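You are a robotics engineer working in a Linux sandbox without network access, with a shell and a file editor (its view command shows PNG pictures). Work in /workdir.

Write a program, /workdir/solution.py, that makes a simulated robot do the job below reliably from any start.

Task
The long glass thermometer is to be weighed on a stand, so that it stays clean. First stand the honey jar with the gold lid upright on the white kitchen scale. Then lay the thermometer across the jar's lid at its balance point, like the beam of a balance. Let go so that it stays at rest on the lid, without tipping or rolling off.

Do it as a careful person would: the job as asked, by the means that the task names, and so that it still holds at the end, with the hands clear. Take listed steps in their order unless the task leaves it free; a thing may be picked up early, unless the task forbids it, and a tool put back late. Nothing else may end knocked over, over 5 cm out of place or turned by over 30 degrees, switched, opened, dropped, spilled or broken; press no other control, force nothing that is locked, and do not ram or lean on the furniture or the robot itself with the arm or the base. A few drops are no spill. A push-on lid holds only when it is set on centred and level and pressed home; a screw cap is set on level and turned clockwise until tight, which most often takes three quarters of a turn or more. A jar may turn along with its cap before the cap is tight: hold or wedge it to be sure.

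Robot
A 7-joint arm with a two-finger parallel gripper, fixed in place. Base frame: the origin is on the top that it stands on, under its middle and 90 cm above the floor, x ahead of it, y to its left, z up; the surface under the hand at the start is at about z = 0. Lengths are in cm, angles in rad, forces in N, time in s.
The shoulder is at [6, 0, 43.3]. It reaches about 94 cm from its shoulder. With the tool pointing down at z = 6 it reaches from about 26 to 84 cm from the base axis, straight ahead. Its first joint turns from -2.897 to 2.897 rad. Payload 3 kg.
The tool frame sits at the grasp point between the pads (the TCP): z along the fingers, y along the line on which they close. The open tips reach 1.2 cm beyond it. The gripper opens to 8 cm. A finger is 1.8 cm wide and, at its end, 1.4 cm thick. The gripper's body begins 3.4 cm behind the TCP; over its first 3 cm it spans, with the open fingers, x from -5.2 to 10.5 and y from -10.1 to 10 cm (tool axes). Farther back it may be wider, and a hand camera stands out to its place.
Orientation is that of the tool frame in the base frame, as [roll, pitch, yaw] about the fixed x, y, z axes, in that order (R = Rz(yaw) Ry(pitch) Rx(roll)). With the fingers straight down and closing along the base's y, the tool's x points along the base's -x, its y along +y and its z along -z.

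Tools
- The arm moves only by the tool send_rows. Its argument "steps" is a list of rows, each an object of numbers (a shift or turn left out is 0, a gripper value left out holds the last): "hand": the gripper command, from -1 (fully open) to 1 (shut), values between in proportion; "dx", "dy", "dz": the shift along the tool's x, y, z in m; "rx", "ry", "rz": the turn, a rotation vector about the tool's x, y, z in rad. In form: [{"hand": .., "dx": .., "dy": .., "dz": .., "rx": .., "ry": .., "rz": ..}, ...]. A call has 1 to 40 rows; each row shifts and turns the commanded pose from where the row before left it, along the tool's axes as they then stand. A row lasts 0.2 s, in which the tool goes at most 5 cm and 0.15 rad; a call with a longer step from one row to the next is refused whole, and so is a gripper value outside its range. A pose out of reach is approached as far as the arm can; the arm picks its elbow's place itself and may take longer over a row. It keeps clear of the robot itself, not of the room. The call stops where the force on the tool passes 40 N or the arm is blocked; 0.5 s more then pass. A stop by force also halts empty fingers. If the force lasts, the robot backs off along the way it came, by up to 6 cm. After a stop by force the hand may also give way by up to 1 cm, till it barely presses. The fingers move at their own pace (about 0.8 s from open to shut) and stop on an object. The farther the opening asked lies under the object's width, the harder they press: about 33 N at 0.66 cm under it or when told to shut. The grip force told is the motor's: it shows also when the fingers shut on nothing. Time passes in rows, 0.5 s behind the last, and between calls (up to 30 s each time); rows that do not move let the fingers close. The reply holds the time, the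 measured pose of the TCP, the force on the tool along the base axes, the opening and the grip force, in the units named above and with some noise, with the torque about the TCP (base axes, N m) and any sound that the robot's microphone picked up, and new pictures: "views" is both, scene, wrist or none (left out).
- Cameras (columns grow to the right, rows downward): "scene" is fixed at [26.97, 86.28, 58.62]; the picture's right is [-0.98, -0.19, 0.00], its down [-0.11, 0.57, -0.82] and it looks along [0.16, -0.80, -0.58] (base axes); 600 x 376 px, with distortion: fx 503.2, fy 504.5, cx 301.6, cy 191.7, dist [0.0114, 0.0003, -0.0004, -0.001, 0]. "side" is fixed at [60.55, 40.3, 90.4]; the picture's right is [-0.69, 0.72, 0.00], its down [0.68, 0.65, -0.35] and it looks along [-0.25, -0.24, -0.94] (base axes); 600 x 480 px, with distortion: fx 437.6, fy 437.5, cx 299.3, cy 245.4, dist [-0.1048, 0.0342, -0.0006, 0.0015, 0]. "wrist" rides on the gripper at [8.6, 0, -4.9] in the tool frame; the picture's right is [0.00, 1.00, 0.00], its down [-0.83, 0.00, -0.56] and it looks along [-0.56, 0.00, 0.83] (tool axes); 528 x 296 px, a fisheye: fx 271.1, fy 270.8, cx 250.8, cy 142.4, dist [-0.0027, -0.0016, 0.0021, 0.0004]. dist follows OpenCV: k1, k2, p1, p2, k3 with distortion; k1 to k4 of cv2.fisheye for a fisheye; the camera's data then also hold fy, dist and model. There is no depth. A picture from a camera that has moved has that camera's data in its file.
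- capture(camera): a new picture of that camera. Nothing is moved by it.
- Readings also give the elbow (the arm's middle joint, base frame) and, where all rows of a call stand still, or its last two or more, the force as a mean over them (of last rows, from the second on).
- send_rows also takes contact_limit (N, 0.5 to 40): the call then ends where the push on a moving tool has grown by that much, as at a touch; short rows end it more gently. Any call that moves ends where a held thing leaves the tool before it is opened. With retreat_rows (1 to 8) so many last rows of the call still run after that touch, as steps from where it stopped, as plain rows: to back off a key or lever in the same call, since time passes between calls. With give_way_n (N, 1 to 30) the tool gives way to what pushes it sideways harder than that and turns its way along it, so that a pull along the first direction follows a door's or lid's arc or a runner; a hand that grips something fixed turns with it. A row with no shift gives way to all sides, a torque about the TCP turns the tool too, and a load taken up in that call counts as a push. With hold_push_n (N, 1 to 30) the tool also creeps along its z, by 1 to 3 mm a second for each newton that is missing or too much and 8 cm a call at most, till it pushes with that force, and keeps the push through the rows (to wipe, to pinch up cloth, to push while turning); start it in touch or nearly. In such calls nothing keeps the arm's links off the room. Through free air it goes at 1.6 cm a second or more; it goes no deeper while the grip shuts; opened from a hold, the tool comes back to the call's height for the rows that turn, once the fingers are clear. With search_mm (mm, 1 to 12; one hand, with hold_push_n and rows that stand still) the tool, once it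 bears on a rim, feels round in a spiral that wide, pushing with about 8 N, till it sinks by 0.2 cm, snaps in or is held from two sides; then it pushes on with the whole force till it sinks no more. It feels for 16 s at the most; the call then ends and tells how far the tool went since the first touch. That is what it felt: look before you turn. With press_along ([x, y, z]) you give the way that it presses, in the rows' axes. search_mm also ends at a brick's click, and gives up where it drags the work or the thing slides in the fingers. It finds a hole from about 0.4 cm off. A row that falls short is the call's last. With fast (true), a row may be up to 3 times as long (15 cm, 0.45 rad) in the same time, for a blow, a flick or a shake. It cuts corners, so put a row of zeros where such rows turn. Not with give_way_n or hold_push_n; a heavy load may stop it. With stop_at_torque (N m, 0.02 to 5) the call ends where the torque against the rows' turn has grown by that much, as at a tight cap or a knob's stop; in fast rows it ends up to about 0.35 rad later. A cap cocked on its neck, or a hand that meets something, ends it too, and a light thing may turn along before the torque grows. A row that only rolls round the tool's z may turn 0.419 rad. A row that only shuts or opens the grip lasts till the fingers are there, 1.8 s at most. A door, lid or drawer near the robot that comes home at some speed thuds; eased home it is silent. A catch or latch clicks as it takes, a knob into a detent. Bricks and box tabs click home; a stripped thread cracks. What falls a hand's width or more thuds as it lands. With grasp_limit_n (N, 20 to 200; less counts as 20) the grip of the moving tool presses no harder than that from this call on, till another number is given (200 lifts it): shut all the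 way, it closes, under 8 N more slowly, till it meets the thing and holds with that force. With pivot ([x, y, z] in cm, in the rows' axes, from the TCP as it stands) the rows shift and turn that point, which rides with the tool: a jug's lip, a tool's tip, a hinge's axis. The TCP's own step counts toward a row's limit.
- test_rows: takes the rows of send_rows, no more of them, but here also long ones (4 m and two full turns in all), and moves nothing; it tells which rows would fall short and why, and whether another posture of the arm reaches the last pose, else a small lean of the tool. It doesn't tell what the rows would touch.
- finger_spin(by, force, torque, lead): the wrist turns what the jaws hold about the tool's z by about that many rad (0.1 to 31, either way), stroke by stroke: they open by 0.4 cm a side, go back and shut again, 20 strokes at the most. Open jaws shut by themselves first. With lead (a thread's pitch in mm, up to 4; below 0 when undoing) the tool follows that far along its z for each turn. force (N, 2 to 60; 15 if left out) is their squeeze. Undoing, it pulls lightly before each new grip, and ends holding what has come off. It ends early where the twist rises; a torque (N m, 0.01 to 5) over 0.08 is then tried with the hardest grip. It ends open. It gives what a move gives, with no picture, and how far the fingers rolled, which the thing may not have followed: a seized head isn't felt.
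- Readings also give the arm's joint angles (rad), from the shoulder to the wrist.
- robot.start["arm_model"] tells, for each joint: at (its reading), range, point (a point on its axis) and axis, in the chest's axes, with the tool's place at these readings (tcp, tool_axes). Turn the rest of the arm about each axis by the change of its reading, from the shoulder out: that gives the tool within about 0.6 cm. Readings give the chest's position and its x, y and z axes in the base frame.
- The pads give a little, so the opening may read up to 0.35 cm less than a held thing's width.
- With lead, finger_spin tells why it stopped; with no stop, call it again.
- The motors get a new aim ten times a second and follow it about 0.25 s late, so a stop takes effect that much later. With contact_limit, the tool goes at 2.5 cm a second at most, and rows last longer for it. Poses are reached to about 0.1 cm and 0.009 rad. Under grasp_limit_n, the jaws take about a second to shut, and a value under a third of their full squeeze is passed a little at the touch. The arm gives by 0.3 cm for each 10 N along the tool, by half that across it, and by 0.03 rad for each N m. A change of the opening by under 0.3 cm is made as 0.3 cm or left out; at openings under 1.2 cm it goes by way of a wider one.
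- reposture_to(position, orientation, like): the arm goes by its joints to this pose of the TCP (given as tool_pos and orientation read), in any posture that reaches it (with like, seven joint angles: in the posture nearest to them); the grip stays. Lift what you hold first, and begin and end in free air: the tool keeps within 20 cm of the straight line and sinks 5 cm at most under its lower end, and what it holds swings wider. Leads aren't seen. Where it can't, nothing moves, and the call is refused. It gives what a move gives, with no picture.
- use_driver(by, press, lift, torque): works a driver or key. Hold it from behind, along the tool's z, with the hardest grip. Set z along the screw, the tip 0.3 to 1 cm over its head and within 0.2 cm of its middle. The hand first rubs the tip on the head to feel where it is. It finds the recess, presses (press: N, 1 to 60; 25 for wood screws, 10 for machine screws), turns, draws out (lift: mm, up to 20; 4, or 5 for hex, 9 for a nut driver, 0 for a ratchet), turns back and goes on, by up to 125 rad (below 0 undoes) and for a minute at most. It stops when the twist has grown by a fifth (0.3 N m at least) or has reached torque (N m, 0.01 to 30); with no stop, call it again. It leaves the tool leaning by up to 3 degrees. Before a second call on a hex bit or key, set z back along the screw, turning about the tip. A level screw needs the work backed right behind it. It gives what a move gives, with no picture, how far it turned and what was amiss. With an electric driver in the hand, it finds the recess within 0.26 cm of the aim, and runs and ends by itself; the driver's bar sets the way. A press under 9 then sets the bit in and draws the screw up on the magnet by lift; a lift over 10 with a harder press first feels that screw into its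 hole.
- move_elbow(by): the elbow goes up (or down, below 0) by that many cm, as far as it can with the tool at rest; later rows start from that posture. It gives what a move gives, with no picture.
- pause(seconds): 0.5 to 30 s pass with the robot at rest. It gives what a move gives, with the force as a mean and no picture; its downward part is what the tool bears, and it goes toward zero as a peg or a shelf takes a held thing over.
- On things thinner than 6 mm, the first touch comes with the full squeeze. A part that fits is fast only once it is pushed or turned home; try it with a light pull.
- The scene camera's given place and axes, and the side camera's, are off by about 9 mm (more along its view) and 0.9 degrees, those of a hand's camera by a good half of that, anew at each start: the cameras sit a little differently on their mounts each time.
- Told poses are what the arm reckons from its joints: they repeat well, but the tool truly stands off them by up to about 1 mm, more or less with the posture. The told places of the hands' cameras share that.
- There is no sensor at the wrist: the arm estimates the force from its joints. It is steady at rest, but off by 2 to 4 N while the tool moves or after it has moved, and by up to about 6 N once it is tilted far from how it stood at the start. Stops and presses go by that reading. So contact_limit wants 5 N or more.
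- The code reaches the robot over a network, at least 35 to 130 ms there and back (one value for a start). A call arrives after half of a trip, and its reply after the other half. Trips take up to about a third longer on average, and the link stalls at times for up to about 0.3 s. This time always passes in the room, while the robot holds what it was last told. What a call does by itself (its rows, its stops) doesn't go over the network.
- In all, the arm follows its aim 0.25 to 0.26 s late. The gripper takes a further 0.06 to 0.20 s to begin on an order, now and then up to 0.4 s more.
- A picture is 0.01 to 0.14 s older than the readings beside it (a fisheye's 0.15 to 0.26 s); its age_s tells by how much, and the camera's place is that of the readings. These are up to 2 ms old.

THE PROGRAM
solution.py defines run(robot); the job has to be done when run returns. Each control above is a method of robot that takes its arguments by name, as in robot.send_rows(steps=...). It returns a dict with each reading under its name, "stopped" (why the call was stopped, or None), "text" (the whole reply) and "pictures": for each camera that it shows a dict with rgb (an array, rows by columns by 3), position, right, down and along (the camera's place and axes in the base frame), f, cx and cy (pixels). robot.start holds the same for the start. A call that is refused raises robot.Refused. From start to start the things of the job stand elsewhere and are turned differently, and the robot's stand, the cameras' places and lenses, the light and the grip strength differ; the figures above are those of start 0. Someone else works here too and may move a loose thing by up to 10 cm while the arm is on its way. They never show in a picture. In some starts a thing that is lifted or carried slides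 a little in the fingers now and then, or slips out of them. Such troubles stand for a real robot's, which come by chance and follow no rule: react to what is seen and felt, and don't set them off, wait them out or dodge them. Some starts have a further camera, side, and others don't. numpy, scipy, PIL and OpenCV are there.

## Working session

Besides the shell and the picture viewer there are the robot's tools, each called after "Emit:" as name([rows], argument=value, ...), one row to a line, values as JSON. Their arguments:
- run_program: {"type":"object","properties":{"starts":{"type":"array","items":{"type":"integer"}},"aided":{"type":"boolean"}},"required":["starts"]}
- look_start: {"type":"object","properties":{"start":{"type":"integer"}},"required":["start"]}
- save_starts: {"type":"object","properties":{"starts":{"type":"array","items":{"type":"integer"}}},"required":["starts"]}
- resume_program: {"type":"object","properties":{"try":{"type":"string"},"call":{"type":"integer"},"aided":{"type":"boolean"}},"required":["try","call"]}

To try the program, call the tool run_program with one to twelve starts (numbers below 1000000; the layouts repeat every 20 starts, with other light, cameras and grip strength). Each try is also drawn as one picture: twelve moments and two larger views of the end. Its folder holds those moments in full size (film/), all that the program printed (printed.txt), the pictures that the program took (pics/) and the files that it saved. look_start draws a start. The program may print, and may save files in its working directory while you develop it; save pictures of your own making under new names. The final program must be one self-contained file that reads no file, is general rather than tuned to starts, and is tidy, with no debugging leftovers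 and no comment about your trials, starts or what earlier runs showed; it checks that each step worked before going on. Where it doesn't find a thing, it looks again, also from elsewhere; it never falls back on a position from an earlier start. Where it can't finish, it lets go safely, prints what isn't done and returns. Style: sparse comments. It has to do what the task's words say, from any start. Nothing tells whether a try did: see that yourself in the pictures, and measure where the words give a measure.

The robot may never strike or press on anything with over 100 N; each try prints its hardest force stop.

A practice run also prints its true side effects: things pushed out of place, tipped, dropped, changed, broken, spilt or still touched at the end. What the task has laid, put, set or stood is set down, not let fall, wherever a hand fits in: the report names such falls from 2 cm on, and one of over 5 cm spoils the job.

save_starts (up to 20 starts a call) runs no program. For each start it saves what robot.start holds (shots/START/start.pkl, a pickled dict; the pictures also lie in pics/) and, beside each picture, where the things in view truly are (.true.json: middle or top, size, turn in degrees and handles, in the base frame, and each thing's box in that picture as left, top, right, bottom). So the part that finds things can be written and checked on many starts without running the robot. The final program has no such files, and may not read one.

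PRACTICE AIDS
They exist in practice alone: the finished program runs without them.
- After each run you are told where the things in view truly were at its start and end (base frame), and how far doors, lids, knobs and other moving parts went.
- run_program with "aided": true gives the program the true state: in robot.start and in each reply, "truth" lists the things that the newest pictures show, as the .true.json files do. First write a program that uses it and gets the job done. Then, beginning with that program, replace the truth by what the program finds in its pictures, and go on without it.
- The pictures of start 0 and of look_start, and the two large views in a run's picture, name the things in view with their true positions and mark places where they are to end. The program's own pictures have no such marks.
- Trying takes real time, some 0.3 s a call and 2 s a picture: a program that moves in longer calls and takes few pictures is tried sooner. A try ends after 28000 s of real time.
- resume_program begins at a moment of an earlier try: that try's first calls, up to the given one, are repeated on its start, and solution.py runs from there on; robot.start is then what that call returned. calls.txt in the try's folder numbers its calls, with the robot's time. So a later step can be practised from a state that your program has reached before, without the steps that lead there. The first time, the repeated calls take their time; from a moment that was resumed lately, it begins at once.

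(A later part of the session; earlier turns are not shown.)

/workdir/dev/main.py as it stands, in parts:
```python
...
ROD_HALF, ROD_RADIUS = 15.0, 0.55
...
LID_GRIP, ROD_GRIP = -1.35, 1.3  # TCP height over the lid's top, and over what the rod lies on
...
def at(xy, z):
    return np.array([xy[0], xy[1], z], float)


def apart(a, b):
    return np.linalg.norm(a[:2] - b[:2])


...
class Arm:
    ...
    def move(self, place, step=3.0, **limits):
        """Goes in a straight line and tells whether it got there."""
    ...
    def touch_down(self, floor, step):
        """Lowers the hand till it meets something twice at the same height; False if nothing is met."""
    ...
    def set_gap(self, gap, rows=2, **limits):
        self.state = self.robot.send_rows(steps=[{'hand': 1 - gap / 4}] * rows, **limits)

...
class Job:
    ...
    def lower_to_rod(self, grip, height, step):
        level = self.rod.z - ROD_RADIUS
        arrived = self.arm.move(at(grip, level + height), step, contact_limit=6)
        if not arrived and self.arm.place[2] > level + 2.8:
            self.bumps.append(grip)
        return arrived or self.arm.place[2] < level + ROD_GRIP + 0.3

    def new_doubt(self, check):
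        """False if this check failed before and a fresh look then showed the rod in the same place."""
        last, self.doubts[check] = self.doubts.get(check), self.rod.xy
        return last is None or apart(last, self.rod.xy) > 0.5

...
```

```bash
cd /workdir/dev && wc -l main.py && sed -n 1,400p main.py
```

```text
796 main.py
"""Stands the honey jar on the kitchen scale and balances the thermometer on its lid.

Lengths are in cm and angles in rad, in the base frame; the counter is the level z = 0.
"""
from collections import namedtuple
from functools import partial
from itertools import product

import cv2
import numpy as np
from scipy.optimize import least_squares
from scipy.spatial.transform import Rotation

SCALE_HALF, SCALE_TOP, PAN_SHIFT = (11.0, 8.5), 1.8, 1.8
JAR_RADIUS, JAR_HEIGHT = 3.5, 10.0
LID_RADIUS, LID_EDGE, LID_SKIRT = 2.89, 0.15, 1.45
STAND_TOP = SCALE_TOP + JAR_HEIGHT
# Places on the thermometer ("rod"), from its middle towards the yellow collar.
ROD_BULB, ROD_STRIP, ROD_BALANCE, ROD_COLLAR = -14.25, -10.2, 0.7, 12.9
ROD_HALF, ROD_RADIUS = 15.0, 0.55

SHOULDER = np.array([6.0, 0.0])
LEAN, LEAN_BEHIND = -0.35, 6.4  # at this pitch the wrist camera sees straight down, so far behind the TCP
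LOOK_HEIGHT, SURVEY_HEIGHT = 27.0, 32.0
LID_GRIP, ROD_GRIP = -1.35, 1.3  # TCP height over the lid's top, and over what the rod lies on
JAR_CARRY, ROD_CARRY = STAND_TOP + LID_GRIP + 2.7, STAND_TOP + ROD_GRIP + 3.5
OVERHANG = 6.5  # how far a handle may stand out from the foot of its thing

Find = namedtuple('Find', 'score xy angle z')


class Unfinished(Exception):
    pass


def unit(angle):
    return np.array([np.cos(angle), np.sin(angle)])


def across(u):
    return np.array([-u[1], u[0]])


def heading(v):
    return np.arctan2(v[1], v[0])


def wrap(angle, period=2 * np.pi):
    return (angle + period / 2) % period - period / 2


def at(xy, z):
    return np.array([xy[0], xy[1], z], float)


def apart(a, b):
    return np.linalg.norm(a[:2] - b[:2])


def blur(image, sigma):
    return cv2.GaussianBlur(image, (0, 0), sigma)


def shrink(mask, rows, cols):
    return cv2.erode(mask.astype(np.uint8), np.ones((rows, cols))) > 0


class Grid:
    """A level raster around `centre`; s runs along `angle`, t across it."""

    def __init__(self, centre, half_length, half_width, cell, angle=0.0):
        self.centre, self.cell, self.angle = np.array(centre[:2], float), cell, angle
        self.s, self.t = (np.arange(-round(h / cell), round(h / cell) + 1) * cell for h in (half_length, half_width))
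        self.axes = np.array([unit(angle), across(unit(angle))])

    def xy(self, col, row):
        return self.centre + (np.stack([col, row], -1) * self.cell + [self.s[0], self.t[0]]) @ self.axes

    def points(self, z):
        xy = self.xy(*np.meshgrid(np.arange(len(self.s)), np.arange(len(self.t))))
        return np.dstack([xy, np.full(xy.shape[:2], z)])

    def within(self, reach):
        return (np.hypot(*np.meshgrid(self.s, self.t)) <= reach).astype(np.uint8)

    def lookup(self, mask, points, outside):
        cells = np.rint(((points[..., :2] - self.centre) @ self.axes.T - [self.s[0], self.t[0]]) / self.cell)
        col, row = np.moveaxis(np.clip(cells, -1, mask.shape[::-1]).astype(int) + 1, -1, 0)
        return np.pad(mask, 1, constant_values=outside)[row, col]


class View:
    """A picture with its camera; `mount` corrects the told pose (a turn and a shift in camera axes)."""

    def __init__(self, picture, mount=np.zeros(6)):
        self.rgb = np.asarray(picture['rgb'], np.float32)
        self.told_axes = np.column_stack([picture[k] for k in ('right', 'down', 'along')])
        self.told_place = np.array(picture['position'], float)
        self.focal = np.array([picture['f'], picture.get('fy', picture['f'])])
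        self.middle = np.array([picture['cx'], picture['cy']])
        self.dist = np.r_[picture.get('dist', []), np.zeros(5)]
        self.fisheye = picture.get('model') == 'fisheye'
        self.remount(mount)

    def remount(self, mount):
        self.axes = self.told_axes @ Rotation.from_rotvec(mount[:3]).as_matrix()
        self.place = self.told_place + self.told_axes @ mount[3:]

    def project(self, points):
        x, y, z = np.moveaxis((points - self.place) @ self.axes, -1, 0)
        k = self.dist
        if self.fisheye:
            r = np.hypot(x, y) + 1e-9
            a = np.arctan2(r, z)
            gain = a * np.polyval([k[3], k[2], k[1], k[0], 1], a * a) / r
            u, v, seen = x * gain, y * gain, a < 1.05
        else:
            x, y = x / np.maximum(z, 1e-3), y / np.maximum(z, 1e-3)
            q = x * x + y * y
            gain = np.polyval([k[4], k[1], k[0], 1], q)
            u = x * gain + 2 * k[2] * x * y + k[3] * (q + 2 * x * x)
            v = y * gain + 2 * k[3] * x * y + k[2] * (q + 2 * y * y)
            seen = q < 1.5
        pixels = np.stack([u, v], -1) * self.focal + self.middle
        return pixels, seen & np.all((pixels >= 0) & (pixels <= np.array(self.rgb.shape[1::-1]) - 1), -1)

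    def sample(self, points):
        pixels, seen = self.project(points)
        pixels = np.where(seen[..., None], pixels, 0).astype(np.float32)
        return cv2.remap(self.rgb, pixels, None, cv2.INTER_LINEAR) * seen[..., None], seen

    def on_level(self, rays, z):
        return self.place + rays * ((z - self.place[2]) / rays[..., 2])[..., None]


def brightness(rgb):
    return np.log(rgb.mean(-1) + 12)


def goldness(rgb):
    r, g, b = np.moveaxis(rgb, -1, 0)
    return np.maximum(np.minimum(r, g) - b, 0) / (np.maximum(r, g) + 20)


def redness(rgb):
    r, g, b = np.moveaxis(rgb, -1, 0)
    return np.maximum(r - g - abs(g - b), 0) / (r + 20)


def box_mean(cell, image, s=0.0, t=0.0, length=0.0, width=0.0):
    """For each cell, the mean over a box whose middle lies s along and t across from it."""
    image = cv2.blur(image, tuple(2 * int(d / cell / 2) + 1 for d in (length, width)))
    if s or t:
        image = cv2.warpAffine(image, np.array([[1, 0, -s / cell], [0, 1, -t / cell]]), image.shape[::-1])
    return image


def best_match(view, grid, z, degrees, pattern, reach):
    """Slides and turns a pattern over the top-down picture of the level z."""
    rgb, seen = view.sample(grid.points(z))
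    maps = np.dstack([brightness(rgb), goldness(rgb), redness(rgb), seen]).astype(np.float32)
    size = seen.shape[::-1]
    near = grid.within(reach)
    best = Find(-np.inf, grid.centre, grid.angle, z)
    for turn in degrees:
        warp = cv2.getRotationMatrix2D(((size[0] - 1) / 2, (size[1] - 1) / 2), float(turn), 1)
        score = pattern(*cv2.split(cv2.warpAffine(maps, warp, size)), partial(box_mean, grid.cell))
        _, top, _, cell = cv2.minMaxLoc(score, near)
        if top > best.score:
            xy = grid.xy(*cv2.invertAffineTransform(warp) @ [*cell, 1])
            best = Find(top, xy, grid.angle + np.radians(turn), z)
    return best


def scale_pattern(light, gold, red, seen, box):
    """A bright rectangle on a darker ground."""
    a, b = SCALE_HALF
    inside = box(seen, length=2, width=2) > 0.99
    fall_s = np.tanh((box(light, s=-0.35, length=0.6) - box(light, s=0.35, length=0.6)) / 0.8) * inside
    fall_t = np.tanh((box(light, t=-0.35, width=0.6) - box(light, t=0.35, width=0.6)) / 0.8) * inside
    return (box(fall_s, s=a, width=2 * b - 3) - box(fall_s, s=-a, width=2 * b - 3)
            + box(fall_t, t=b, length=2 * a - 3) - box(fall_t, t=-b, length=2 * a - 3)) / 4


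def rod_pattern(light, gold, red, seen, box):
    """A thin bright strip with a red bulb at one end and a yellow collar at the other."""
    inside = box(seen, length=1, width=2.6) > 0.99

    def ridge(image, length, width, typical):
        image = box(image, length=length, width=width)
        flank = np.maximum(box(image, t=1.0, width=0.6), box(image, t=-1.0, width=0.6))
        return np.tanh((image - flank) / typical) * inside

    line = ridge(light, 0, 0.5, 0.8)
    strip = box(line, s=(ROD_STRIP + ROD_COLLAR) / 2, length=ROD_COLLAR - ROD_STRIP)
    start = box(line, s=ROD_STRIP + 0.5, length=1) - box(line, s=ROD_STRIP - 0.5, length=1)
    ends = box(ridge(gold, 0.7, 0.7, 0.3), s=ROD_COLLAR) + box(ridge(red, 1.2, 0.4, 0.25), s=ROD_BULB)
    return 0.4 * strip + 0.1 * start + 0.25 * ends


def find_scale(view, near, reach, least=0.55):
    grid = Grid(near, reach + 15, reach + 15, 0.35)
    rough = best_match(view, grid, SCALE_TOP, np.arange(0, 180, 3), scale_pattern, reach)
    grid = Grid(rough.xy, 14, 12, 0.1, rough.angle)
    scale = best_match(view, grid, SCALE_TOP, np.arange(-2, 2.1, 0.5), scale_pattern, 1)
    return scale if scale.score > least else None


def off_scale(scale, xy):
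    """How far places lie outside the scale's outline; below 0 on it."""
    s, t = (abs((xy - scale.xy) @ u) for u in (unit(scale.angle), across(unit(scale.angle))))
    return np.maximum(s - SCALE_HALF[0], t - SCALE_HALF[1])


def display_side(view, scale):
    """Above 0 if the dark display and key lie at the end that the scale's angle points to."""
    grid = Grid(scale.xy, 10, 7.5, 0.1, scale.angle)
    rgb, seen = view.sample(grid.points(SCALE_TOP))
    dark = cv2.morphologyEx(brightness(rgb), cv2.MORPH_BLACKHAT, np.ones((35, 35)))
    ahead, behind = seen & (grid.s > 6), seen & (grid.s < -6)
    return dark[ahead].mean() - dark[behind].mean() if min(ahead.mean(), behind.mean()) > 0.1 else 0.0


def find_rod(view, near, reach, level=0.0, least=0.4):
    z = level + ROD_RADIUS
    rough = best_match(view, Grid(near, reach + 17, reach + 17, 0.22), z, np.arange(0, 360, 2), rod_pattern, reach)
    rod = best_match(view, Grid(rough.xy, 18, 3, 0.05, rough.angle), z, np.arange(-1.6, 1.7, 0.2), rod_pattern, 1)
    return rod if rod.score > least else None


def balance_point(rod):
    return rod.xy + ROD_BALANCE * unit(rod.angle)


def outward_along(rod):
    return heading(rod.xy) + wrap(rod.angle - heading(rod.xy), np.pi)


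def strip_profile(rgb, t):
    """The strip's offset and contrast in a top-down picture, and its numerals and tints lengthwise."""
    light = brightness(rgb)
    section = cv2.blur(light.mean(1)[None], (11, 1))[0]
    row = np.argmax(section)
    band = abs(t - t[row]) < 0.17
    shade, colour = light[band].mean(0)[None], np.log(rgb[band].mean(0) + 12)
    tints = cv2.blur(np.diff(colour).T, (15, 1))
    numerals = (blur(shade, 2) - blur(shade, 10))[0]
    return t[row], section[row] - section.min(), numerals, tints - np.median(tints, 1, keepdims=True)


def rod_stayed(before, after, rod, grip):
    """Whether two close views show the rod in the same place, lengthwise too."""
    grid = Grid(grip - 3 * unit(outward_along(rod)), 4.8, 1.1, 0.05, rod.angle)
    pictures, seen = zip(*(view.sample(grid.points(rod.z)) for view in (before, after)))
    (t0, contrast0, numerals0, tints0), (t1, contrast1, numerals1, tints1) = (
        strip_profile(rgb[:, np.all(seen, (0, 1))], grid.t) for rgb in pictures)
    if contrast0 < 0.5:
        return True
    shift = np.argmax(np.correlate(numerals0, numerals1[18:-18])) - 18
    return contrast1 > contrast0 / 2 and abs(t1 - t0) < 0.4 and abs(shift) < 8 and abs(tints1 - tints0).max() < 0.08


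def find_lid(view, near, reach, z=(JAR_HEIGHT + STAND_TOP) / 2):
    """The middle of the lid's top; its height follows from its apparent size."""
    grid = Grid(near, reach + 6, reach + 6, 0.2)
    rgb, _ = view.sample(grid.points(z))
    radius = np.hypot(*np.mgrid[-25:26, -25:26]) * grid.cell
    disc, ring = radius < LID_RADIUS, (radius > LID_RADIUS + 0.5) & (radius < LID_RADIUS + 2)
    score = cv2.filter2D(goldness(rgb), -1, disc / disc.sum() - ring / ring.sum())
    cell = cv2.minMaxLoc(score, grid.within(reach))[3]
    lid = max((fit_lid(view, at(xy, z)) for xy in (grid.xy(*cell), near)), key=lambda found: found.score)
    slack = 0.6 + 0.07 * np.linalg.norm(view.place - at(lid.xy, z))
    return lid if lid.score > 0.45 and abs(lid.z - z) < slack else None


def fit_lid(view, guess):
    """Fits the outline: the top rim on the far side, the skirt's rim on the near side."""
    spokes = np.array([at(unit(a), 0) for a in np.linspace(0, 2 * np.pi, 90, endpoint=False)])
    radii = np.arange(LID_RADIUS - 1.2, LID_RADIUS + 1.2, 0.04)
    top = guess
    for _ in range(3):
        drop = np.where(spokes @ (view.place - top) > LID_RADIUS, LID_SKIRT, LID_EDGE)
        points = (top - np.outer(drop, [0, 0, 1]))[:, None] + spokes[:, None] * radii[:, None]
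        rgb, seen = view.sample(points)
        gold = cv2.blur(goldness(rgb), (7, 1))
        fall = (gold[:, :-10] - gold[:, 10:]) * shrink(seen, 1, 19)[:, 5:-5]
        good = fall.max(1) > 0.1
        if good.sum() < 15:
            return Find(0.0, top[:2], 0.0, top[2])
        rays = points[np.arange(len(spokes)), fall.argmax(1) + 5][good] - view.place

        def miss(c):
            return np.linalg.norm(view.on_level(rays, c[2] - drop[good])[:, :2] - c[:2], axis=1) - LID_RADIUS

        top = least_squares(lambda c: np.r_[miss(c), 0.05 * (c[2] - guess[2])], top, loss='soft_l1', f_scale=0.05).x
    in_view = max(seen[:, len(radii) // 2].sum(), len(spokes) / 2)
    return Find(np.sum(abs(miss(top)) < 0.15) / in_view, top[:2], 0.0, top[2])


def matching_patches(a, b, half=15, search=18):
    """Yields pairs of cells at which two top-down pictures show the same speckles."""
    edge = half + search
    for row in range(edge, a.shape[0] - edge, 26):
        for col in range(edge, a.shape[1] - edge, 26):
            patch = a[row - half:row + half + 1, col - half:col + half + 1]
            if not patch.all() or not b[row, col]:
                continue
            area = b[row - edge:row + edge + 1, col - edge:col + edge + 1]
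            score = cv2.matchTemplate(area, patch, cv2.TM_CCOEFF_NORMED)
            _, top, _, (c, r) = cv2.minMaxLoc(score)
            if top > 0.45 and np.sum(score > 0.7 * top) < 25 and min(c, r) > 0 and max(c, r) < 2 * search:
                dc, dr = ((p[0] - p[2]) / (2 * (p[0] - 2 * p[1] + p[2]))
                          for p in (score[r, c - 1:c + 2], score[r - 1:r + 2, c]))
                yield (col, row), (col + c + dc - search, row + r + dr - search)


class Counter:
    """The wrist camera's views of the speckled top; they give the camera's true mount and the free space."""

    def __init__(self, centre):
        self.grid = Grid(centre, 48, 48, 0.16)
        self.mount = np.zeros(6)
        self.views, self.ties = [], []

    def grain(self, view):
        rgb, seen = view.sample(self.grid.points(0.0))
        light = brightness(rgb)
        return (blur(light, 0.8) - blur(light, 3)) * shrink(seen, 13, 13)

    def add(self, view):
        grain = self.grain(view)
        for old in self.views[-4:] if len(self.views) < 8 else []:
            cells = np.array(list(matching_patches(grain, self.grain(old))))
            if len(cells) > 5:
                here, there = (np.c_[self.grid.xy(*cells[:, k].T), np.zeros(len(cells))] for k in (0, 1))
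                self.ties.append((view, (here - view.place) @ view.axes, old, old.project(there)[0]))
        self.views.append(view)
        self.mount = least_squares(self.misfit, self.mount, loss='cauchy', f_scale=0.7).x
        self.misfit(self.mount)

    def misfit(self, mount):
        for view in self.views:
            view.remount(mount)
        errors = [(b.project(a.on_level(rays @ a.axes.T, 0.0))[0] - pixels).ravel() for a, rays, b, pixels in self.ties]
        return np.concatenate([mount / [0.01, 0.01, 0.01, 0.5, 0.5, 0.5], *errors])

    def bare_masks(self):
        """For each view, where it shows the same speckles as a view from another place."""
        grains = [np.tanh(g / (blur(abs(g), 5) + 0.005)) for g in map(self.grain, self.views)]
        power = [blur(g * g, 4) + 0.05 for g in grains]
        masks = [np.zeros(g.shape, np.uint8) for g in grains]
        for i, j in zip(*np.triu_indices(len(grains), 1)):
            if np.linalg.norm(self.views[i].place - self.views[j].place) > 6:
                same = blur(grains[i] * grains[j], 4) > 0.5 * np.sqrt(power[i] * power[j])
                masks[i] |= same
                masks[j] |= same
        for step, size in ((cv2.MORPH_CLOSE, 9), (cv2.MORPH_OPEN, 21), (cv2.MORPH_ERODE, 7)):
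            disc = cv2.getStructuringElement(cv2.MORPH_ELLIPSE, (size, size))
            masks = [cv2.morphologyEx(mask, step, disc) for mask in masks]
        return [mask > 0 for mask in masks]

    def obstacles(self, scale, jar):
        """Two tests of places: whether anything stands there, and whether anything tall may stand or hang there."""
        ground = self.grid.points(0.0)
        margin = off_scale(scale, ground[..., :2])
        masks = [mask | (margin < 2.5) for mask in self.bare_masks()]
        bare = np.any(masks, 0)
        doubt = cv2.distanceTransform(bare.astype(np.uint8), cv2.DIST_L2, 5) * self.grid.cell < OVERHANG
        columns, hidden = ground[doubt], False
        for z in np.arange(5.0, 24.0, 2.0):
            crossed = [self.grid.lookup(mask, view.on_level(columns + [0, 0, z] - view.place, 0.0), False)
                       for view, mask in zip(self.views, masks) if view.place[2] > z + 2]
            hidden = hidden | ~np.any(crossed, 0)
        doubt[doubt] = hidden
        doubt |= np.linalg.norm(ground[..., :2] - jar, axis=-1) < JAR_RADIUS + 1.5
        return (partial(self.grid.lookup, mask, outside=True) for mask in (~bare | (margin < 1), doubt))


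def outline(yaw, *boxes):
    """Points that fill boxes (from, to, half width) lying along `yaw`."""
    return np.concatenate([Grid((a + b) / 2 * unit(yaw), (b - a) / 2, w, 0.5, yaw).points(0)[..., :2].reshape(-1, 2)
                           for a, b, w in boxes])


class Arm:
    """Moves the hand with its fingers straight down; at `yaw` the wrist camera looks that way."""

    def __init__(self, robot):
        self.robot, self.state = robot, robot.start
        self.take_reading()

    def take_reading(self):
        self.place = np.array(self.state['tool_pos'], float)
        self.axes = Rotation.from_euler('xyz', self.state['orientation']).as_matrix()

    @property
    def gap(self):
        return self.state['finger_gap']

    @staticmethod
```

```bash
cd /workdir/dev && sed -n 400,820p main.py
```

```text
    @staticmethod
    def feasible(xy, yaw):
        """The nearest yaw that the last joint allows at this place."""
        bearing = heading(xy[:2] - SHOULDER)
        return bearing + np.clip(wrap(yaw - bearing - 0.78) + 0.78, -1.9, 3.45)

    def swing(self, place, yaw, pitch=0.0):
        q, bearing, yaw = self.state['joint angles'], heading(place[:2] - SHOULDER), self.feasible(place, yaw)
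        orientation = [np.pi, pitch, float(wrap(yaw + np.pi))]
        like = [float(v) for v in (bearing, q[1], 0, q[3], 0, q[5], bearing - yaw)]
        try:
            self.state = self.robot.reposture_to(position=place.tolist(), orientation=orientation, like=like)
        except self.robot.Refused:
            return False
        if self.state['stopped']:
            self.take_reading()
            return False
        self.place, self.axes = place.copy(), Rotation.from_euler('xyz', orientation).as_matrix()
        return True

    def move(self, place, step=3.0, **limits):
        """Goes in a straight line and tells whether it got there."""
        way = place - self.place
        count = int(np.clip(np.ceil(np.linalg.norm(way) / step), 1, 40))
        row = dict(zip(('dx', 'dy', 'dz'), (way @ self.axes / count / 100).tolist()))
        self.state = self.robot.send_rows(steps=[row] * count, **limits)
        arrived = not self.state['stopped'] and np.linalg.norm(self.state['tool_pos'] - place) < 0.6
        self.place = place.copy() if arrived else np.array(self.state['tool_pos'], float)
        return arrived

    def rise(self, z, step=3.0):
        return self.place[2] >= z or self.move(at(self.place, z), step)

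    def touch_down(self, floor, step):
        """Lowers the hand till it meets something twice at the same height; False if nothing is met."""
        xy, last = self.place[:2], np.inf
        for _ in range(4):
            if self.move(at(xy, floor), step, contact_limit=5.5):
                return False
            if last - self.place[2] < 0.3:
                break
            last = self.place[2]
        return True

    def set_gap(self, gap, rows=2, **limits):
        self.state = self.robot.send_rows(steps=[{'hand': 1 - gap / 4}] * rows, **limits)

    def wait(self, seconds):
        self.state = self.robot.pause(seconds=seconds)

    def picture(self):
        self.state = self.robot.send_rows(steps=[{'dx': 0.0}] * 2, views='wrist')
        return self.state['pictures']['wrist']


class Job:
    def __init__(self, robot):
        self.robot, self.arm = robot, Arm(robot)
        self.fixed_cameras = [name for name in robot.start['pictures'] if name != 'wrist']
        self.counter = self.scale = self.lid = self.rod = None
        self.picked_at = None
        self.jar_stands = False
        self.bumps, self.doubts = [], {}

    @property
    def pan(self):
        return self.scale.xy - PAN_SHIFT * unit(self.scale.angle)

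    def look(self):
        return View(self.arm.picture(), self.counter.mount)

    def overview(self):
        view = self.look()
        self.counter.add(view)
        return view

    def look_at(self, xy, yaw, height):
        """A view of the place from about the given side, with the arm neither folded up nor stretched out."""
        self.arm.rise(22)
        for distance, turn in product((10.5, 15, 21), sorted(np.arange(-3.0, 3.1, 0.2), key=abs)):
            place = xy - distance * unit(yaw + turn)
            usable = abs(wrap(self.arm.feasible(place, yaw + turn) - yaw - turn)) < 0.01
            if usable and 42 < np.linalg.norm(place) < 70 and self.arm.swing(at(place, height), yaw + turn):
                break
        return self.overview()

    def spot(self, find):
        """A rough place of a thing, from the fixed cameras."""
        for name in self.fixed_cameras:
            view = View(self.robot.capture(camera=name)['pictures'][name])
            found = find(view, view.on_level(view.axes[:, 2], 0.0), 45)
            if found:
                return found
        return None

    def locate(self, name, find, last, side=None):
        """Looks where a thing was last seen, then with the fixed cameras and from other sides."""
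        for turn in (0.0, 1.2, -1.2, 2.4, 0.6):
            if turn or not last:
                last = self.spot(find) or last
            near = last.xy if last else self.counter.grid.centre + 12 * unit(2 * turn)
            yaw = side(last) if last and side else heading(near)
            found = find(self.look_at(near, yaw + turn, LOOK_HEIGHT), near, 14 if last and not turn else 35)
            if found:
                return found
        raise Unfinished(f'the {name} was not found')

    def survey(self):
        self.scale, self.lid, self.rod = things = [self.spot(find) for find in (find_scale, find_lid, find_rod)]
        scene = View(self.robot.start['pictures']['scene'])
        places = [thing.xy for thing in things if thing] or [scene.on_level(scene.axes[:, 2], 0.0)[:2]]
        bearing = heading(np.mean(places, 0))
        self.counter = Counter(56 * unit(bearing))
        self.arm.set_gap(8)
        for turn in (0.0, 1.4, 2.8):
            if self.arm.swing(at(50 * unit(bearing), SURVEY_HEIGHT), bearing + turn):
                self.overview()
        near, reach = (self.scale.xy, 14) if self.scale else (self.counter.grid.centre, 40)
        finds = [find_scale(view, near, reach) for view in self.counter.views]
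        best = max(filter(None, finds), key=lambda found: found.score, default=None)
        self.scale = best or self.locate('scale', find_scale, self.scale)
        if sum(display_side(view, self.scale) for view in self.counter.views) < 0:
            self.scale = self.scale._replace(angle=self.scale.angle + np.pi)

    def adopt_scale(self, found):
        if found:
            self.scale = found._replace(angle=self.scale.angle + wrap(found.angle - self.scale.angle, np.pi))
        return found is not None

    def track_scale(self, view):
        return self.adopt_scale(find_scale(view, self.scale.xy, 13, least=0.35))

    def jar_on_pan(self, view):
        """Whether the view shows the jar standing on the scale, near the middle of the pan."""
        lid = find_lid(view, self.lid.xy, 13, STAND_TOP)
        self.lid = lid or self.lid
        self.track_scale(view)
        return lid is not None and abs(lid.z - STAND_TOP) < 0.9 and apart(lid.xy, self.pan) < 2.5

    def release_jar(self):
        """Opens and lifts a little; a lid that clings to a pad is pressed off it."""
        arm, rest = self.arm, self.arm.place
        arm.set_gap(8, rows=4)
        for press in (0.4, 0.5, 0.6, 0.7):
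            before = find_lid(self.look(), rest, 3, rest[2] - LID_GRIP)
            arm.move(rest + [0, 0, 1.2], step=0.4)
            after = find_lid(self.look(), rest, 3, rest[2] - LID_GRIP)
            if before and after and after.z < before.z + 0.5:
                return
            arm.move(rest - [0, 0, press], step=0.3)

    def let_go(self):
        """Opens gently, so that a round thing settles between the fingers, and lifts them clear."""
        arm = self.arm
        if arm.gap < 2:
            arm.set_gap(1.6, rows=5)
            arm.set_gap(4, rows=4)
        elif self.picked_at is not None:
            self.release_jar()
        self.picked_at = None
        arm.rise(arm.place[2] + 4, step=1)

    def put_back(self):
        """Sets what the hand still holds down where it was picked up, and lets go."""
        arm, home = self.arm, self.picked_at
        arm.wait(1)
        if home is not None and arm.gap > 0.5:
            if apart(arm.place, home) > 0.5:
                arm.rise(JAR_CARRY if arm.gap > 4 else ROD_CARRY, step=1)
                arm.move(at(home, arm.place[2]), step=1.5)
            arm.touch_down(home[2] - 0.6, step=0.3)
        self.let_go()

    def grip_jar(self, yaw):
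        arm = self.arm
        arm.set_gap(8)
        if not arm.swing(at(self.lid.xy, 23), yaw):
            return False
        for height, step, slack in ((3.5, 2, 1.5), (LID_GRIP, 1, 0.6)):
            aim = self.lid
            if not arm.move(at(aim.xy, aim.z + height), step, contact_limit=7):
                return False
            now = find_lid(self.look(), aim.xy, 12, aim.z)
            self.lid = now or aim
            if not now or apart(now.xy, aim.xy) > slack:
                return False
        self.picked_at = arm.place
        arm.set_gap(0, grasp_limit_n=200)
        return 5.2 < arm.gap < 6.6

    def holds_jar(self):
        z = self.arm.place[2] - LID_GRIP
        lid = find_lid(self.look(), self.arm.place, 2, z)
        return self.arm.gap > 5.2 and lid is not None and abs(lid.z - z) < 0.5

    def carry_jar(self):
        """Tells whether the jar was set down on the pan."""
        arm = self.arm
        for z in (arm.place[2] + 1.2, JAR_CARRY):
            if not (arm.move(at(arm.place, z), step=0.6) and self.holds_jar()):
                return False
        for _ in range(4):
            if not arm.move(at(self.pan, JAR_CARRY), step=1.5):
                return False
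            if not self.track_scale(self.look()):
                if not self.adopt_scale(self.spot(find_scale)):
                    return False
            elif apart(self.pan, arm.place) < 0.8:
                touched = arm.touch_down(JAR_HEIGHT + LID_GRIP, step=0.3)
                self.track_scale(self.look())
                if touched and apart(self.pan, arm.place) < 2:
                    return True
                if arm.gap < 5.2 or not arm.rise(JAR_CARRY, step=0.6):
                    return False
        return False

    def stand_jar(self):
        for turn in (0.0, 0.0, 0.0, 0.7, -0.7, 0.0, 1.4, 0.0):
            self.lid = self.locate('jar', find_lid, self.lid)
            self.jar_stands = self.jar_on_pan(self.counter.views[-1])
            if self.jar_stands:
                return
            if self.grip_jar(heading(self.lid.xy) + turn) and self.carry_jar():
                self.let_go()
                self.lid = self.lid._replace(xy=self.pan)
            else:
                self.put_back()
                self.lid = self.lid._replace(xy=self.arm.place[:2])
                self.adopt_scale(self.locate('scale', find_scale, self.scale))
        raise Unfinished('the jar could not be set on the pan')

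    def find_room(self, spots, shape):
        """The first of the spots where `shape` is least hindered, and whether it is clear there."""
        for looks_left in (3, 2, 1, 0):
            _, in_doubt = self.counter.obstacles(self.scale, self.lid.xy)
            doubts = in_doubt(spots[:, None] + shape)
            bumped = [any(apart(spot, bump) < 3 for bump in self.bumps) for spot in spots]
            best = np.argmin(doubts.sum(1) + 1000 * np.array(bumped))
            if not doubts[best].any() or not looks_left or not self.look_down(spots[best], shape[doubts[best]]):
                return spots[best], not doubts[best].any() and not bumped[best]

    def look_down(self, spot, offsets):
        """Looks straight down on the outermost of the places spot + offsets, unless that was done before."""
        outer = offsets[np.argmax(np.linalg.norm(offsets, axis=1))]
        group = offsets[np.linalg.norm(offsets - outer, axis=1) < 7]
        outward = unit(heading(group.mean(0)))
        camera = spot + group.mean(0) + outward * 0.5
        yaw = self.arm.feasible(camera, heading(-outward))
        place = at(camera + LEAN_BEHIND * unit(yaw), LOOK_HEIGHT)
        if any(apart(view.place, camera) < 1.5 for view in self.counter.views) or np.linalg.norm(place[:2]) < 40:
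            return False
        return self.arm.swing(place, yaw, LEAN) and self.overview() is not None

    def lower_to_rod(self, grip, height, step):
        level = self.rod.z - ROD_RADIUS
        arrived = self.arm.move(at(grip, level + height), step, contact_limit=6)
        if not arrived and self.arm.place[2] > level + 2.8:
            self.bumps.append(grip)
        return arrived or self.arm.place[2] < level + ROD_GRIP + 0.3

    def new_doubt(self, check):
        """False if this check failed before and a fresh look then showed the rod in the same place."""
        last, self.doubts[check] = self.doubts.get(check), self.rod.xy
        return last is None or apart(last, self.rod.xy) > 0.5

    def grip_rod(self, grip, watch):
        """With `watch`, it makes sure on the way down that the rod has not been moved."""
        arm, rod = self.arm, self.rod
        arm.set_gap(3)
        if not (arm.swing(at(grip, LOOK_HEIGHT), outward_along(rod)) and self.lower_to_rod(grip, 8.5, step=1.5)):
            return False
        if watch:
            above = self.look()
            now = find_rod(above, rod.xy, 12, least=0.3)
            if now and apart(now.xy, rod.xy) < 1.5 and abs(wrap(now.angle - rod.angle)) < 0.05:
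                side = across(unit(now.angle))
                grip = grip + side * ((now.xy - grip) @ side)
            elif self.new_doubt('above'):
                return False
        if not self.lower_to_rod(grip, ROD_GRIP, step=0.5):
            return False
        if watch and not rod_stayed(above, self.look(), rod, grip) and self.new_doubt('between the fingers'):
            return False
        self.picked_at = arm.place
        arm.set_gap(0, grasp_limit_n=20)
        return self.holds_rod()

    def holds_rod(self):
        return 0.6 < self.arm.gap < 1.5

    def pull_rod_clear(self, grip, hand, stem):
        """Draws the gripped rod over the counter to where the hand has room over its balance point."""
        arm, balance = self.arm, balance_point(self.rod)
        taken, in_doubt = self.counter.obstacles(self.scale, self.lid.xy)
        shifts = np.array([r * unit(a) for r in range(3, 14) for a in np.linspace(0, 2 * np.pi, 24, endpoint=False)])
        cost = in_doubt(balance + shifts[:, None] + np.r_[hand, stem]).sum(1) + 0.1 * np.hypot(*shifts.T)
        for part in (0.33, 0.67, 1.0):
            way = part * shifts[:, None]
            cost += in_doubt(grip + way + hand).sum(1) + 5 * taken(balance + way + stem).sum(1)
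        start = arm.place
        if arm.move(start + [0, 0, 0.3]):
            arm.move(arm.place + at(shifts[np.argmin(cost)], 0), step=0.5, contact_limit=7)
        self.rod = self.rod._replace(xy=self.rod.xy + arm.place[:2] - start[:2])
        arm.touch_down(ROD_GRIP, step=0.3)

    def carry_rod(self, offset):
        """Tells whether the rod, held `offset` from its balance point, was set down across the lid."""
        arm = self.arm
        for z, step in ((arm.place[2] + 1.5, 0.5), (ROD_CARRY, 2)):
            if not (arm.move(at(arm.place, z), step) and self.holds_rod()):
                return False
        for _ in range(4):
            if not (arm.move(at(self.lid.xy + offset, ROD_CARRY), step=2) and self.holds_rod()):
                return False
            self.jar_stands = self.jar_on_pan(self.look())
            if not self.jar_stands:
                return False
            if apart(self.lid.xy + offset, arm.place) < 1:
                arm.move(at(self.lid.xy + offset, STAND_TOP + ROD_GRIP + 1.2), step=1)
                touched = arm.touch_down(STAND_TOP + ROD_GRIP - 0.8, step=0.1)
                lid = find_lid(self.look(), self.lid.xy, 5, STAND_TOP)
                if touched and lid and apart(lid.xy, self.lid.xy) < 0.8:
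                    return True
                arm.rise(ROD_CARRY, step=1)
        return False

    def lay_rod(self, grip, watch):
        """Tells whether the rod left the hand over the lid."""
        if self.grip_rod(grip, watch) and self.carry_rod(grip - balance_point(self.rod)):
            self.let_go()
        else:
            self.put_back()
        self.rod = self.rod._replace(xy=self.arm.place[:2])
        return apart(self.rod.xy, self.lid.xy) < LID_RADIUS + 1.6

    def fetch_rod(self):
        """Lays the rod on the lid or, where the hand has no room to take it, pulls it clear first."""
        self.arm.set_gap(8)
        self.rod = self.locate('thermometer', find_rod, self.rod, outward_along)
        if off_scale(self.scale, balance_point(self.rod)) < 0:
            self.rod = find_rod(self.counter.views[-1], self.rod.xy, 4, SCALE_TOP) or self.rod
        yaw, balance = outward_along(self.rod), balance_point(self.rod)
        hand, stem = outline(yaw, (-3.3, 3.3, 10.5), (-11, 5.2, 3)), outline(yaw, (-ROD_HALF, ROD_HALF, 0.5))
        spots = balance + np.outer(sorted(np.arange(-13, 13.1, 0.5), key=abs), unit(yaw))
        grip, clear = self.find_room(spots[:7], np.r_[hand, stem])
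        if not clear:
            grip, _ = self.find_room(spots, hand)
        if apart(grip, balance) < 1.6:
            return self.lay_rod(grip, watch=self.rod.z < SCALE_TOP)
        if self.grip_rod(grip, watch=False):
            self.pull_rod_clear(grip, hand, stem)
        self.let_go()
        return False

    def rod_on_lid(self):
        """The rod, if it is seen lying still on the lid."""
        for turn in (0.0, np.pi):
            view = self.look_at(self.lid.xy, heading(self.lid.xy) + turn, SURVEY_HEIGHT)
            self.jar_on_pan(view)
            first = find_rod(view, self.lid.xy, 5, STAND_TOP)
            for _ in range(3 if first else 0):
                self.arm.wait(3)
                second = find_rod(self.look(), self.lid.xy, 5, STAND_TOP)
                if second and apart(first.xy, second.xy) < 0.25:
                    return second
                first = second or first
        return None

    def work(self):
        self.survey()
        laid = False
        for _ in range(12):
            if not self.jar_stands:
                self.stand_jar()
            rod = self.rod_on_lid() if laid else None
            if not rod:
                laid = self.fetch_rod()
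            elif apart(balance_point(rod), self.lid.xy) < 1.2:
                return
            else:
                self.rod = rod
                self.lay_rod(balance_point(rod), watch=False)
        raise Unfinished('too many attempts failed')


def run(robot):
    job = Job(robot)
    try:
        job.work()
        print('Done: the jar stands on the scale and the thermometer rests on its lid.')
    except (Unfinished, robot.Refused) as reason:
        left = 'the thermometer is not balanced on the lid'
        print(f"Not done ({reason}): {left if job.jar_stands else 'the jar is not on the scale and ' + left}.")
    finally:
        if job.picked_at is not None:
            job.put_back()
        job.arm.rise(22)
```

```bash
cd /workdir/dev && cat trace.py; ls /workdir; ls /workdir/dev
```

```text
# ---- development trace, not part of the final program ----
import pickle as _pk, time as _tm
_J = []
def _f(v):
    if isinstance(v, Find): return '<%.2f %.2f,%.2f %.0fd z%.2f>' % (v.score, *v.xy[:2], np.degrees(v.angle), v.z)
    if isinstance(v, np.ndarray): return str(v.round(2).tolist()) if v.size < 5 else 'arr'
    if isinstance(v, tuple): return ' '.join(map(_f, v))
    if isinstance(v, (float, np.floating)): return '%.2f' % v
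    return str(v) if isinstance(v, (bool, np.bool_, type(None), int)) else '.'
_out = open('trace.txt', 'w')
def _wrap(owner, name, show=False):
    fn = owner[name] if isinstance(owner, dict) else getattr(owner, name)
    def g(*a, **k):
        r = fn(*a, **k)
        s = _J[0].arm.state if _J else {}
        line = '%6.1f %s(%s) -> %s' % (s.get('clock', 0), name, _f(tuple(a[1:])), _f(r))
        if owner is Arm: line += ' p%s F%s gap %s q%s %s' % (s['tool_pos'], s['ft_force'], s['finger_gap'], np.round(s['joint angles'], 1).tolist(), (s['stopped'] or '')[:70])
        print(line, file=_out, flush=True)
        if show and (show is True or not r): print(line)
        return r
    owner.__setitem__(name, g) if isinstance(owner, dict) else setattr(owner, name, g)
for _n in ('find_scale', 'find_lid', 'find_rod', 'display_side'): _wrap(globals(), _n)
_wrap(globals(), 'rod_stayed', 'bad')
for _n in ('move', 'touch_down', 'set_gap'): _wrap(Arm, _n)
_wrap(Arm, 'swing', 'bad')
for _n in ('grip_jar', 'holds_jar', 'carry_jar', 'grip_rod', 'carry_rod'): _wrap(Job, _n, 'bad')
for _n in ('pull_rod_clear', 'rod_on_lid', 'new_doubt'): _wrap(Job, _n, True)
for _n in ('look_down', 'lay_rod', 'locate', 'spot', 'find_room', 'put_back', 'jar_on_pan', 'stand_jar', 'fetch_rod', 'release_jar'): _wrap(Job, _n)
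_init = Job.__init__
def _i(self, robot):
    _init(self, robot); _J[:] = [self]
Job.__init__ = _i
_run = run
def run(robot):
    try: _run(robot)
    finally:
        j = _J[0]
        print('clock', j.arm.state['clock'], 'views', len(j.counter.views))
        _pk.dump(dict(centre=j.counter.grid.centre, mount=j.counter.mount, scale=tuple(j.scale), lid=tuple(j.lid), rod=tuple(j.rod),
                      views=[{**v.__dict__, 'rgb': v.rgb.astype(np.uint8)} for v in j.counter.views]), open('state.pkl', 'wb'))
dev
pics
runs
shots
solution.py
start0
a.png
aided_body.py
aided_body2.py
aided_collect.py
arm_head.py
b.png
brief.sh
data.py
lg.py
m_scene_0.png
m_scene_18.png
m_scene_9.png
m_side_0.png
m_side_18.png
m_side_9.png
m_wrist_0.png
m_wrist_18.png
m_wrist_9.png
main.py
main_v1.py
mont.py
mounts.pkl
st.py
sum.py
t1.py
t10.py
t11.py
t12.py
t13.py
t14.py
t15.py
t16.py
t17.py
t2.py
t3.py
t4.py
t5.pkl
t5.py
t5b.py
t6.py
t7.py
t8.py
t9.py
trace.py
v0.py
v1.py
v2.py
x1.py
x2.py
x3.py
x4.py
x5.py
```

```bash
cd /workdir/dev && cp main.py main_v2.py && python - <<'E'
s=open('main.py').read()
old=s[s.index("    def touch_down(self, floor, step):"):s.index("    def set_gap(")]
new='''    def touch_down(self, floor, step, xy=None):
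        """Lowers the hand till it meets something twice at the same height; False if nothing is met."""
        goal, last = at(self.place if xy is None else xy, floor), np.inf
        for _ in range(4):
            if self.move(goal, step, contact_limit=5.5):
                return False
            if last - self.place[2] < 0.3:
                break
            last = self.place[2]
        return True

'''
s=s.replace(old,new)
old=s[s.index("    def lower_to_rod("):s.index("    def new_doubt(")]
new='''    def lower_to_rod(self, grip, height, step):
        level = self.rod.z - ROD_RADIUS
        touched = self.arm.touch_down(level + height, step, grip)
        if touched and self.arm.place[2] > level + 2.8:
            self.bumps.append(grip)
        return not touched or self.arm.place[2] < level + ROD_GRIP + 0.3

'''
s=s.replace(old,new)
s=s.replace("                if touched and lid and apart(lid.xy, self.lid.xy) < 0.8:\n","                if touched and not (lid and apart(lid.xy, self.lid.xy) > 0.8):\n")
open('main.py','w').write(s)
E
diff main_v2.py main.py; cat main.py trace.py > ../solution.py; ls ../runs | tail -30
```

```text
433c433
<     def touch_down(self, floor, step):
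---
>     def touch_down(self, floor, step, xy=None):
435c435
<         xy, last = self.place[:2], np.inf
---
>         goal, last = at(self.place if xy is None else xy, floor), np.inf
437c437
<             if self.move(at(xy, floor), step, contact_limit=5.5):
---
>             if self.move(goal, step, contact_limit=5.5):
655,656c655,656
<         arrived = self.arm.move(at(grip, level + height), step, contact_limit=6)
<         if not arrived and self.arm.place[2] > level + 2.8:
---
>         touched = self.arm.touch_down(level + height, step, grip)
>         if touched and self.arm.place[2] > level + 2.8:
658c658
<         return arrived or self.arm.place[2] < level + ROD_GRIP + 0.3
---
>         return not touched or self.arm.place[2] < level + ROD_GRIP + 0.3
721c721
<                 if touched and lid and apart(lid.xy, self.lid.xy) < 0.8:
---
>                 if touched and not (lid and apart(lid.xy, self.lid.xy) > 0.8):
011_start6
011_start8
012_start20
012_start22
012_start23
012_start24
012_start25
012_start27
012_start32
012_start33
012_start37
012_start39
013_start22
014_start22
015_start22
016_start22
017_start22
018_start22
019_start22
020_start22
021_start21
021_start22
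021_start27
021_start28
021_start30
021_start31
021_start34
021_start36
021_start38
021_start39
```

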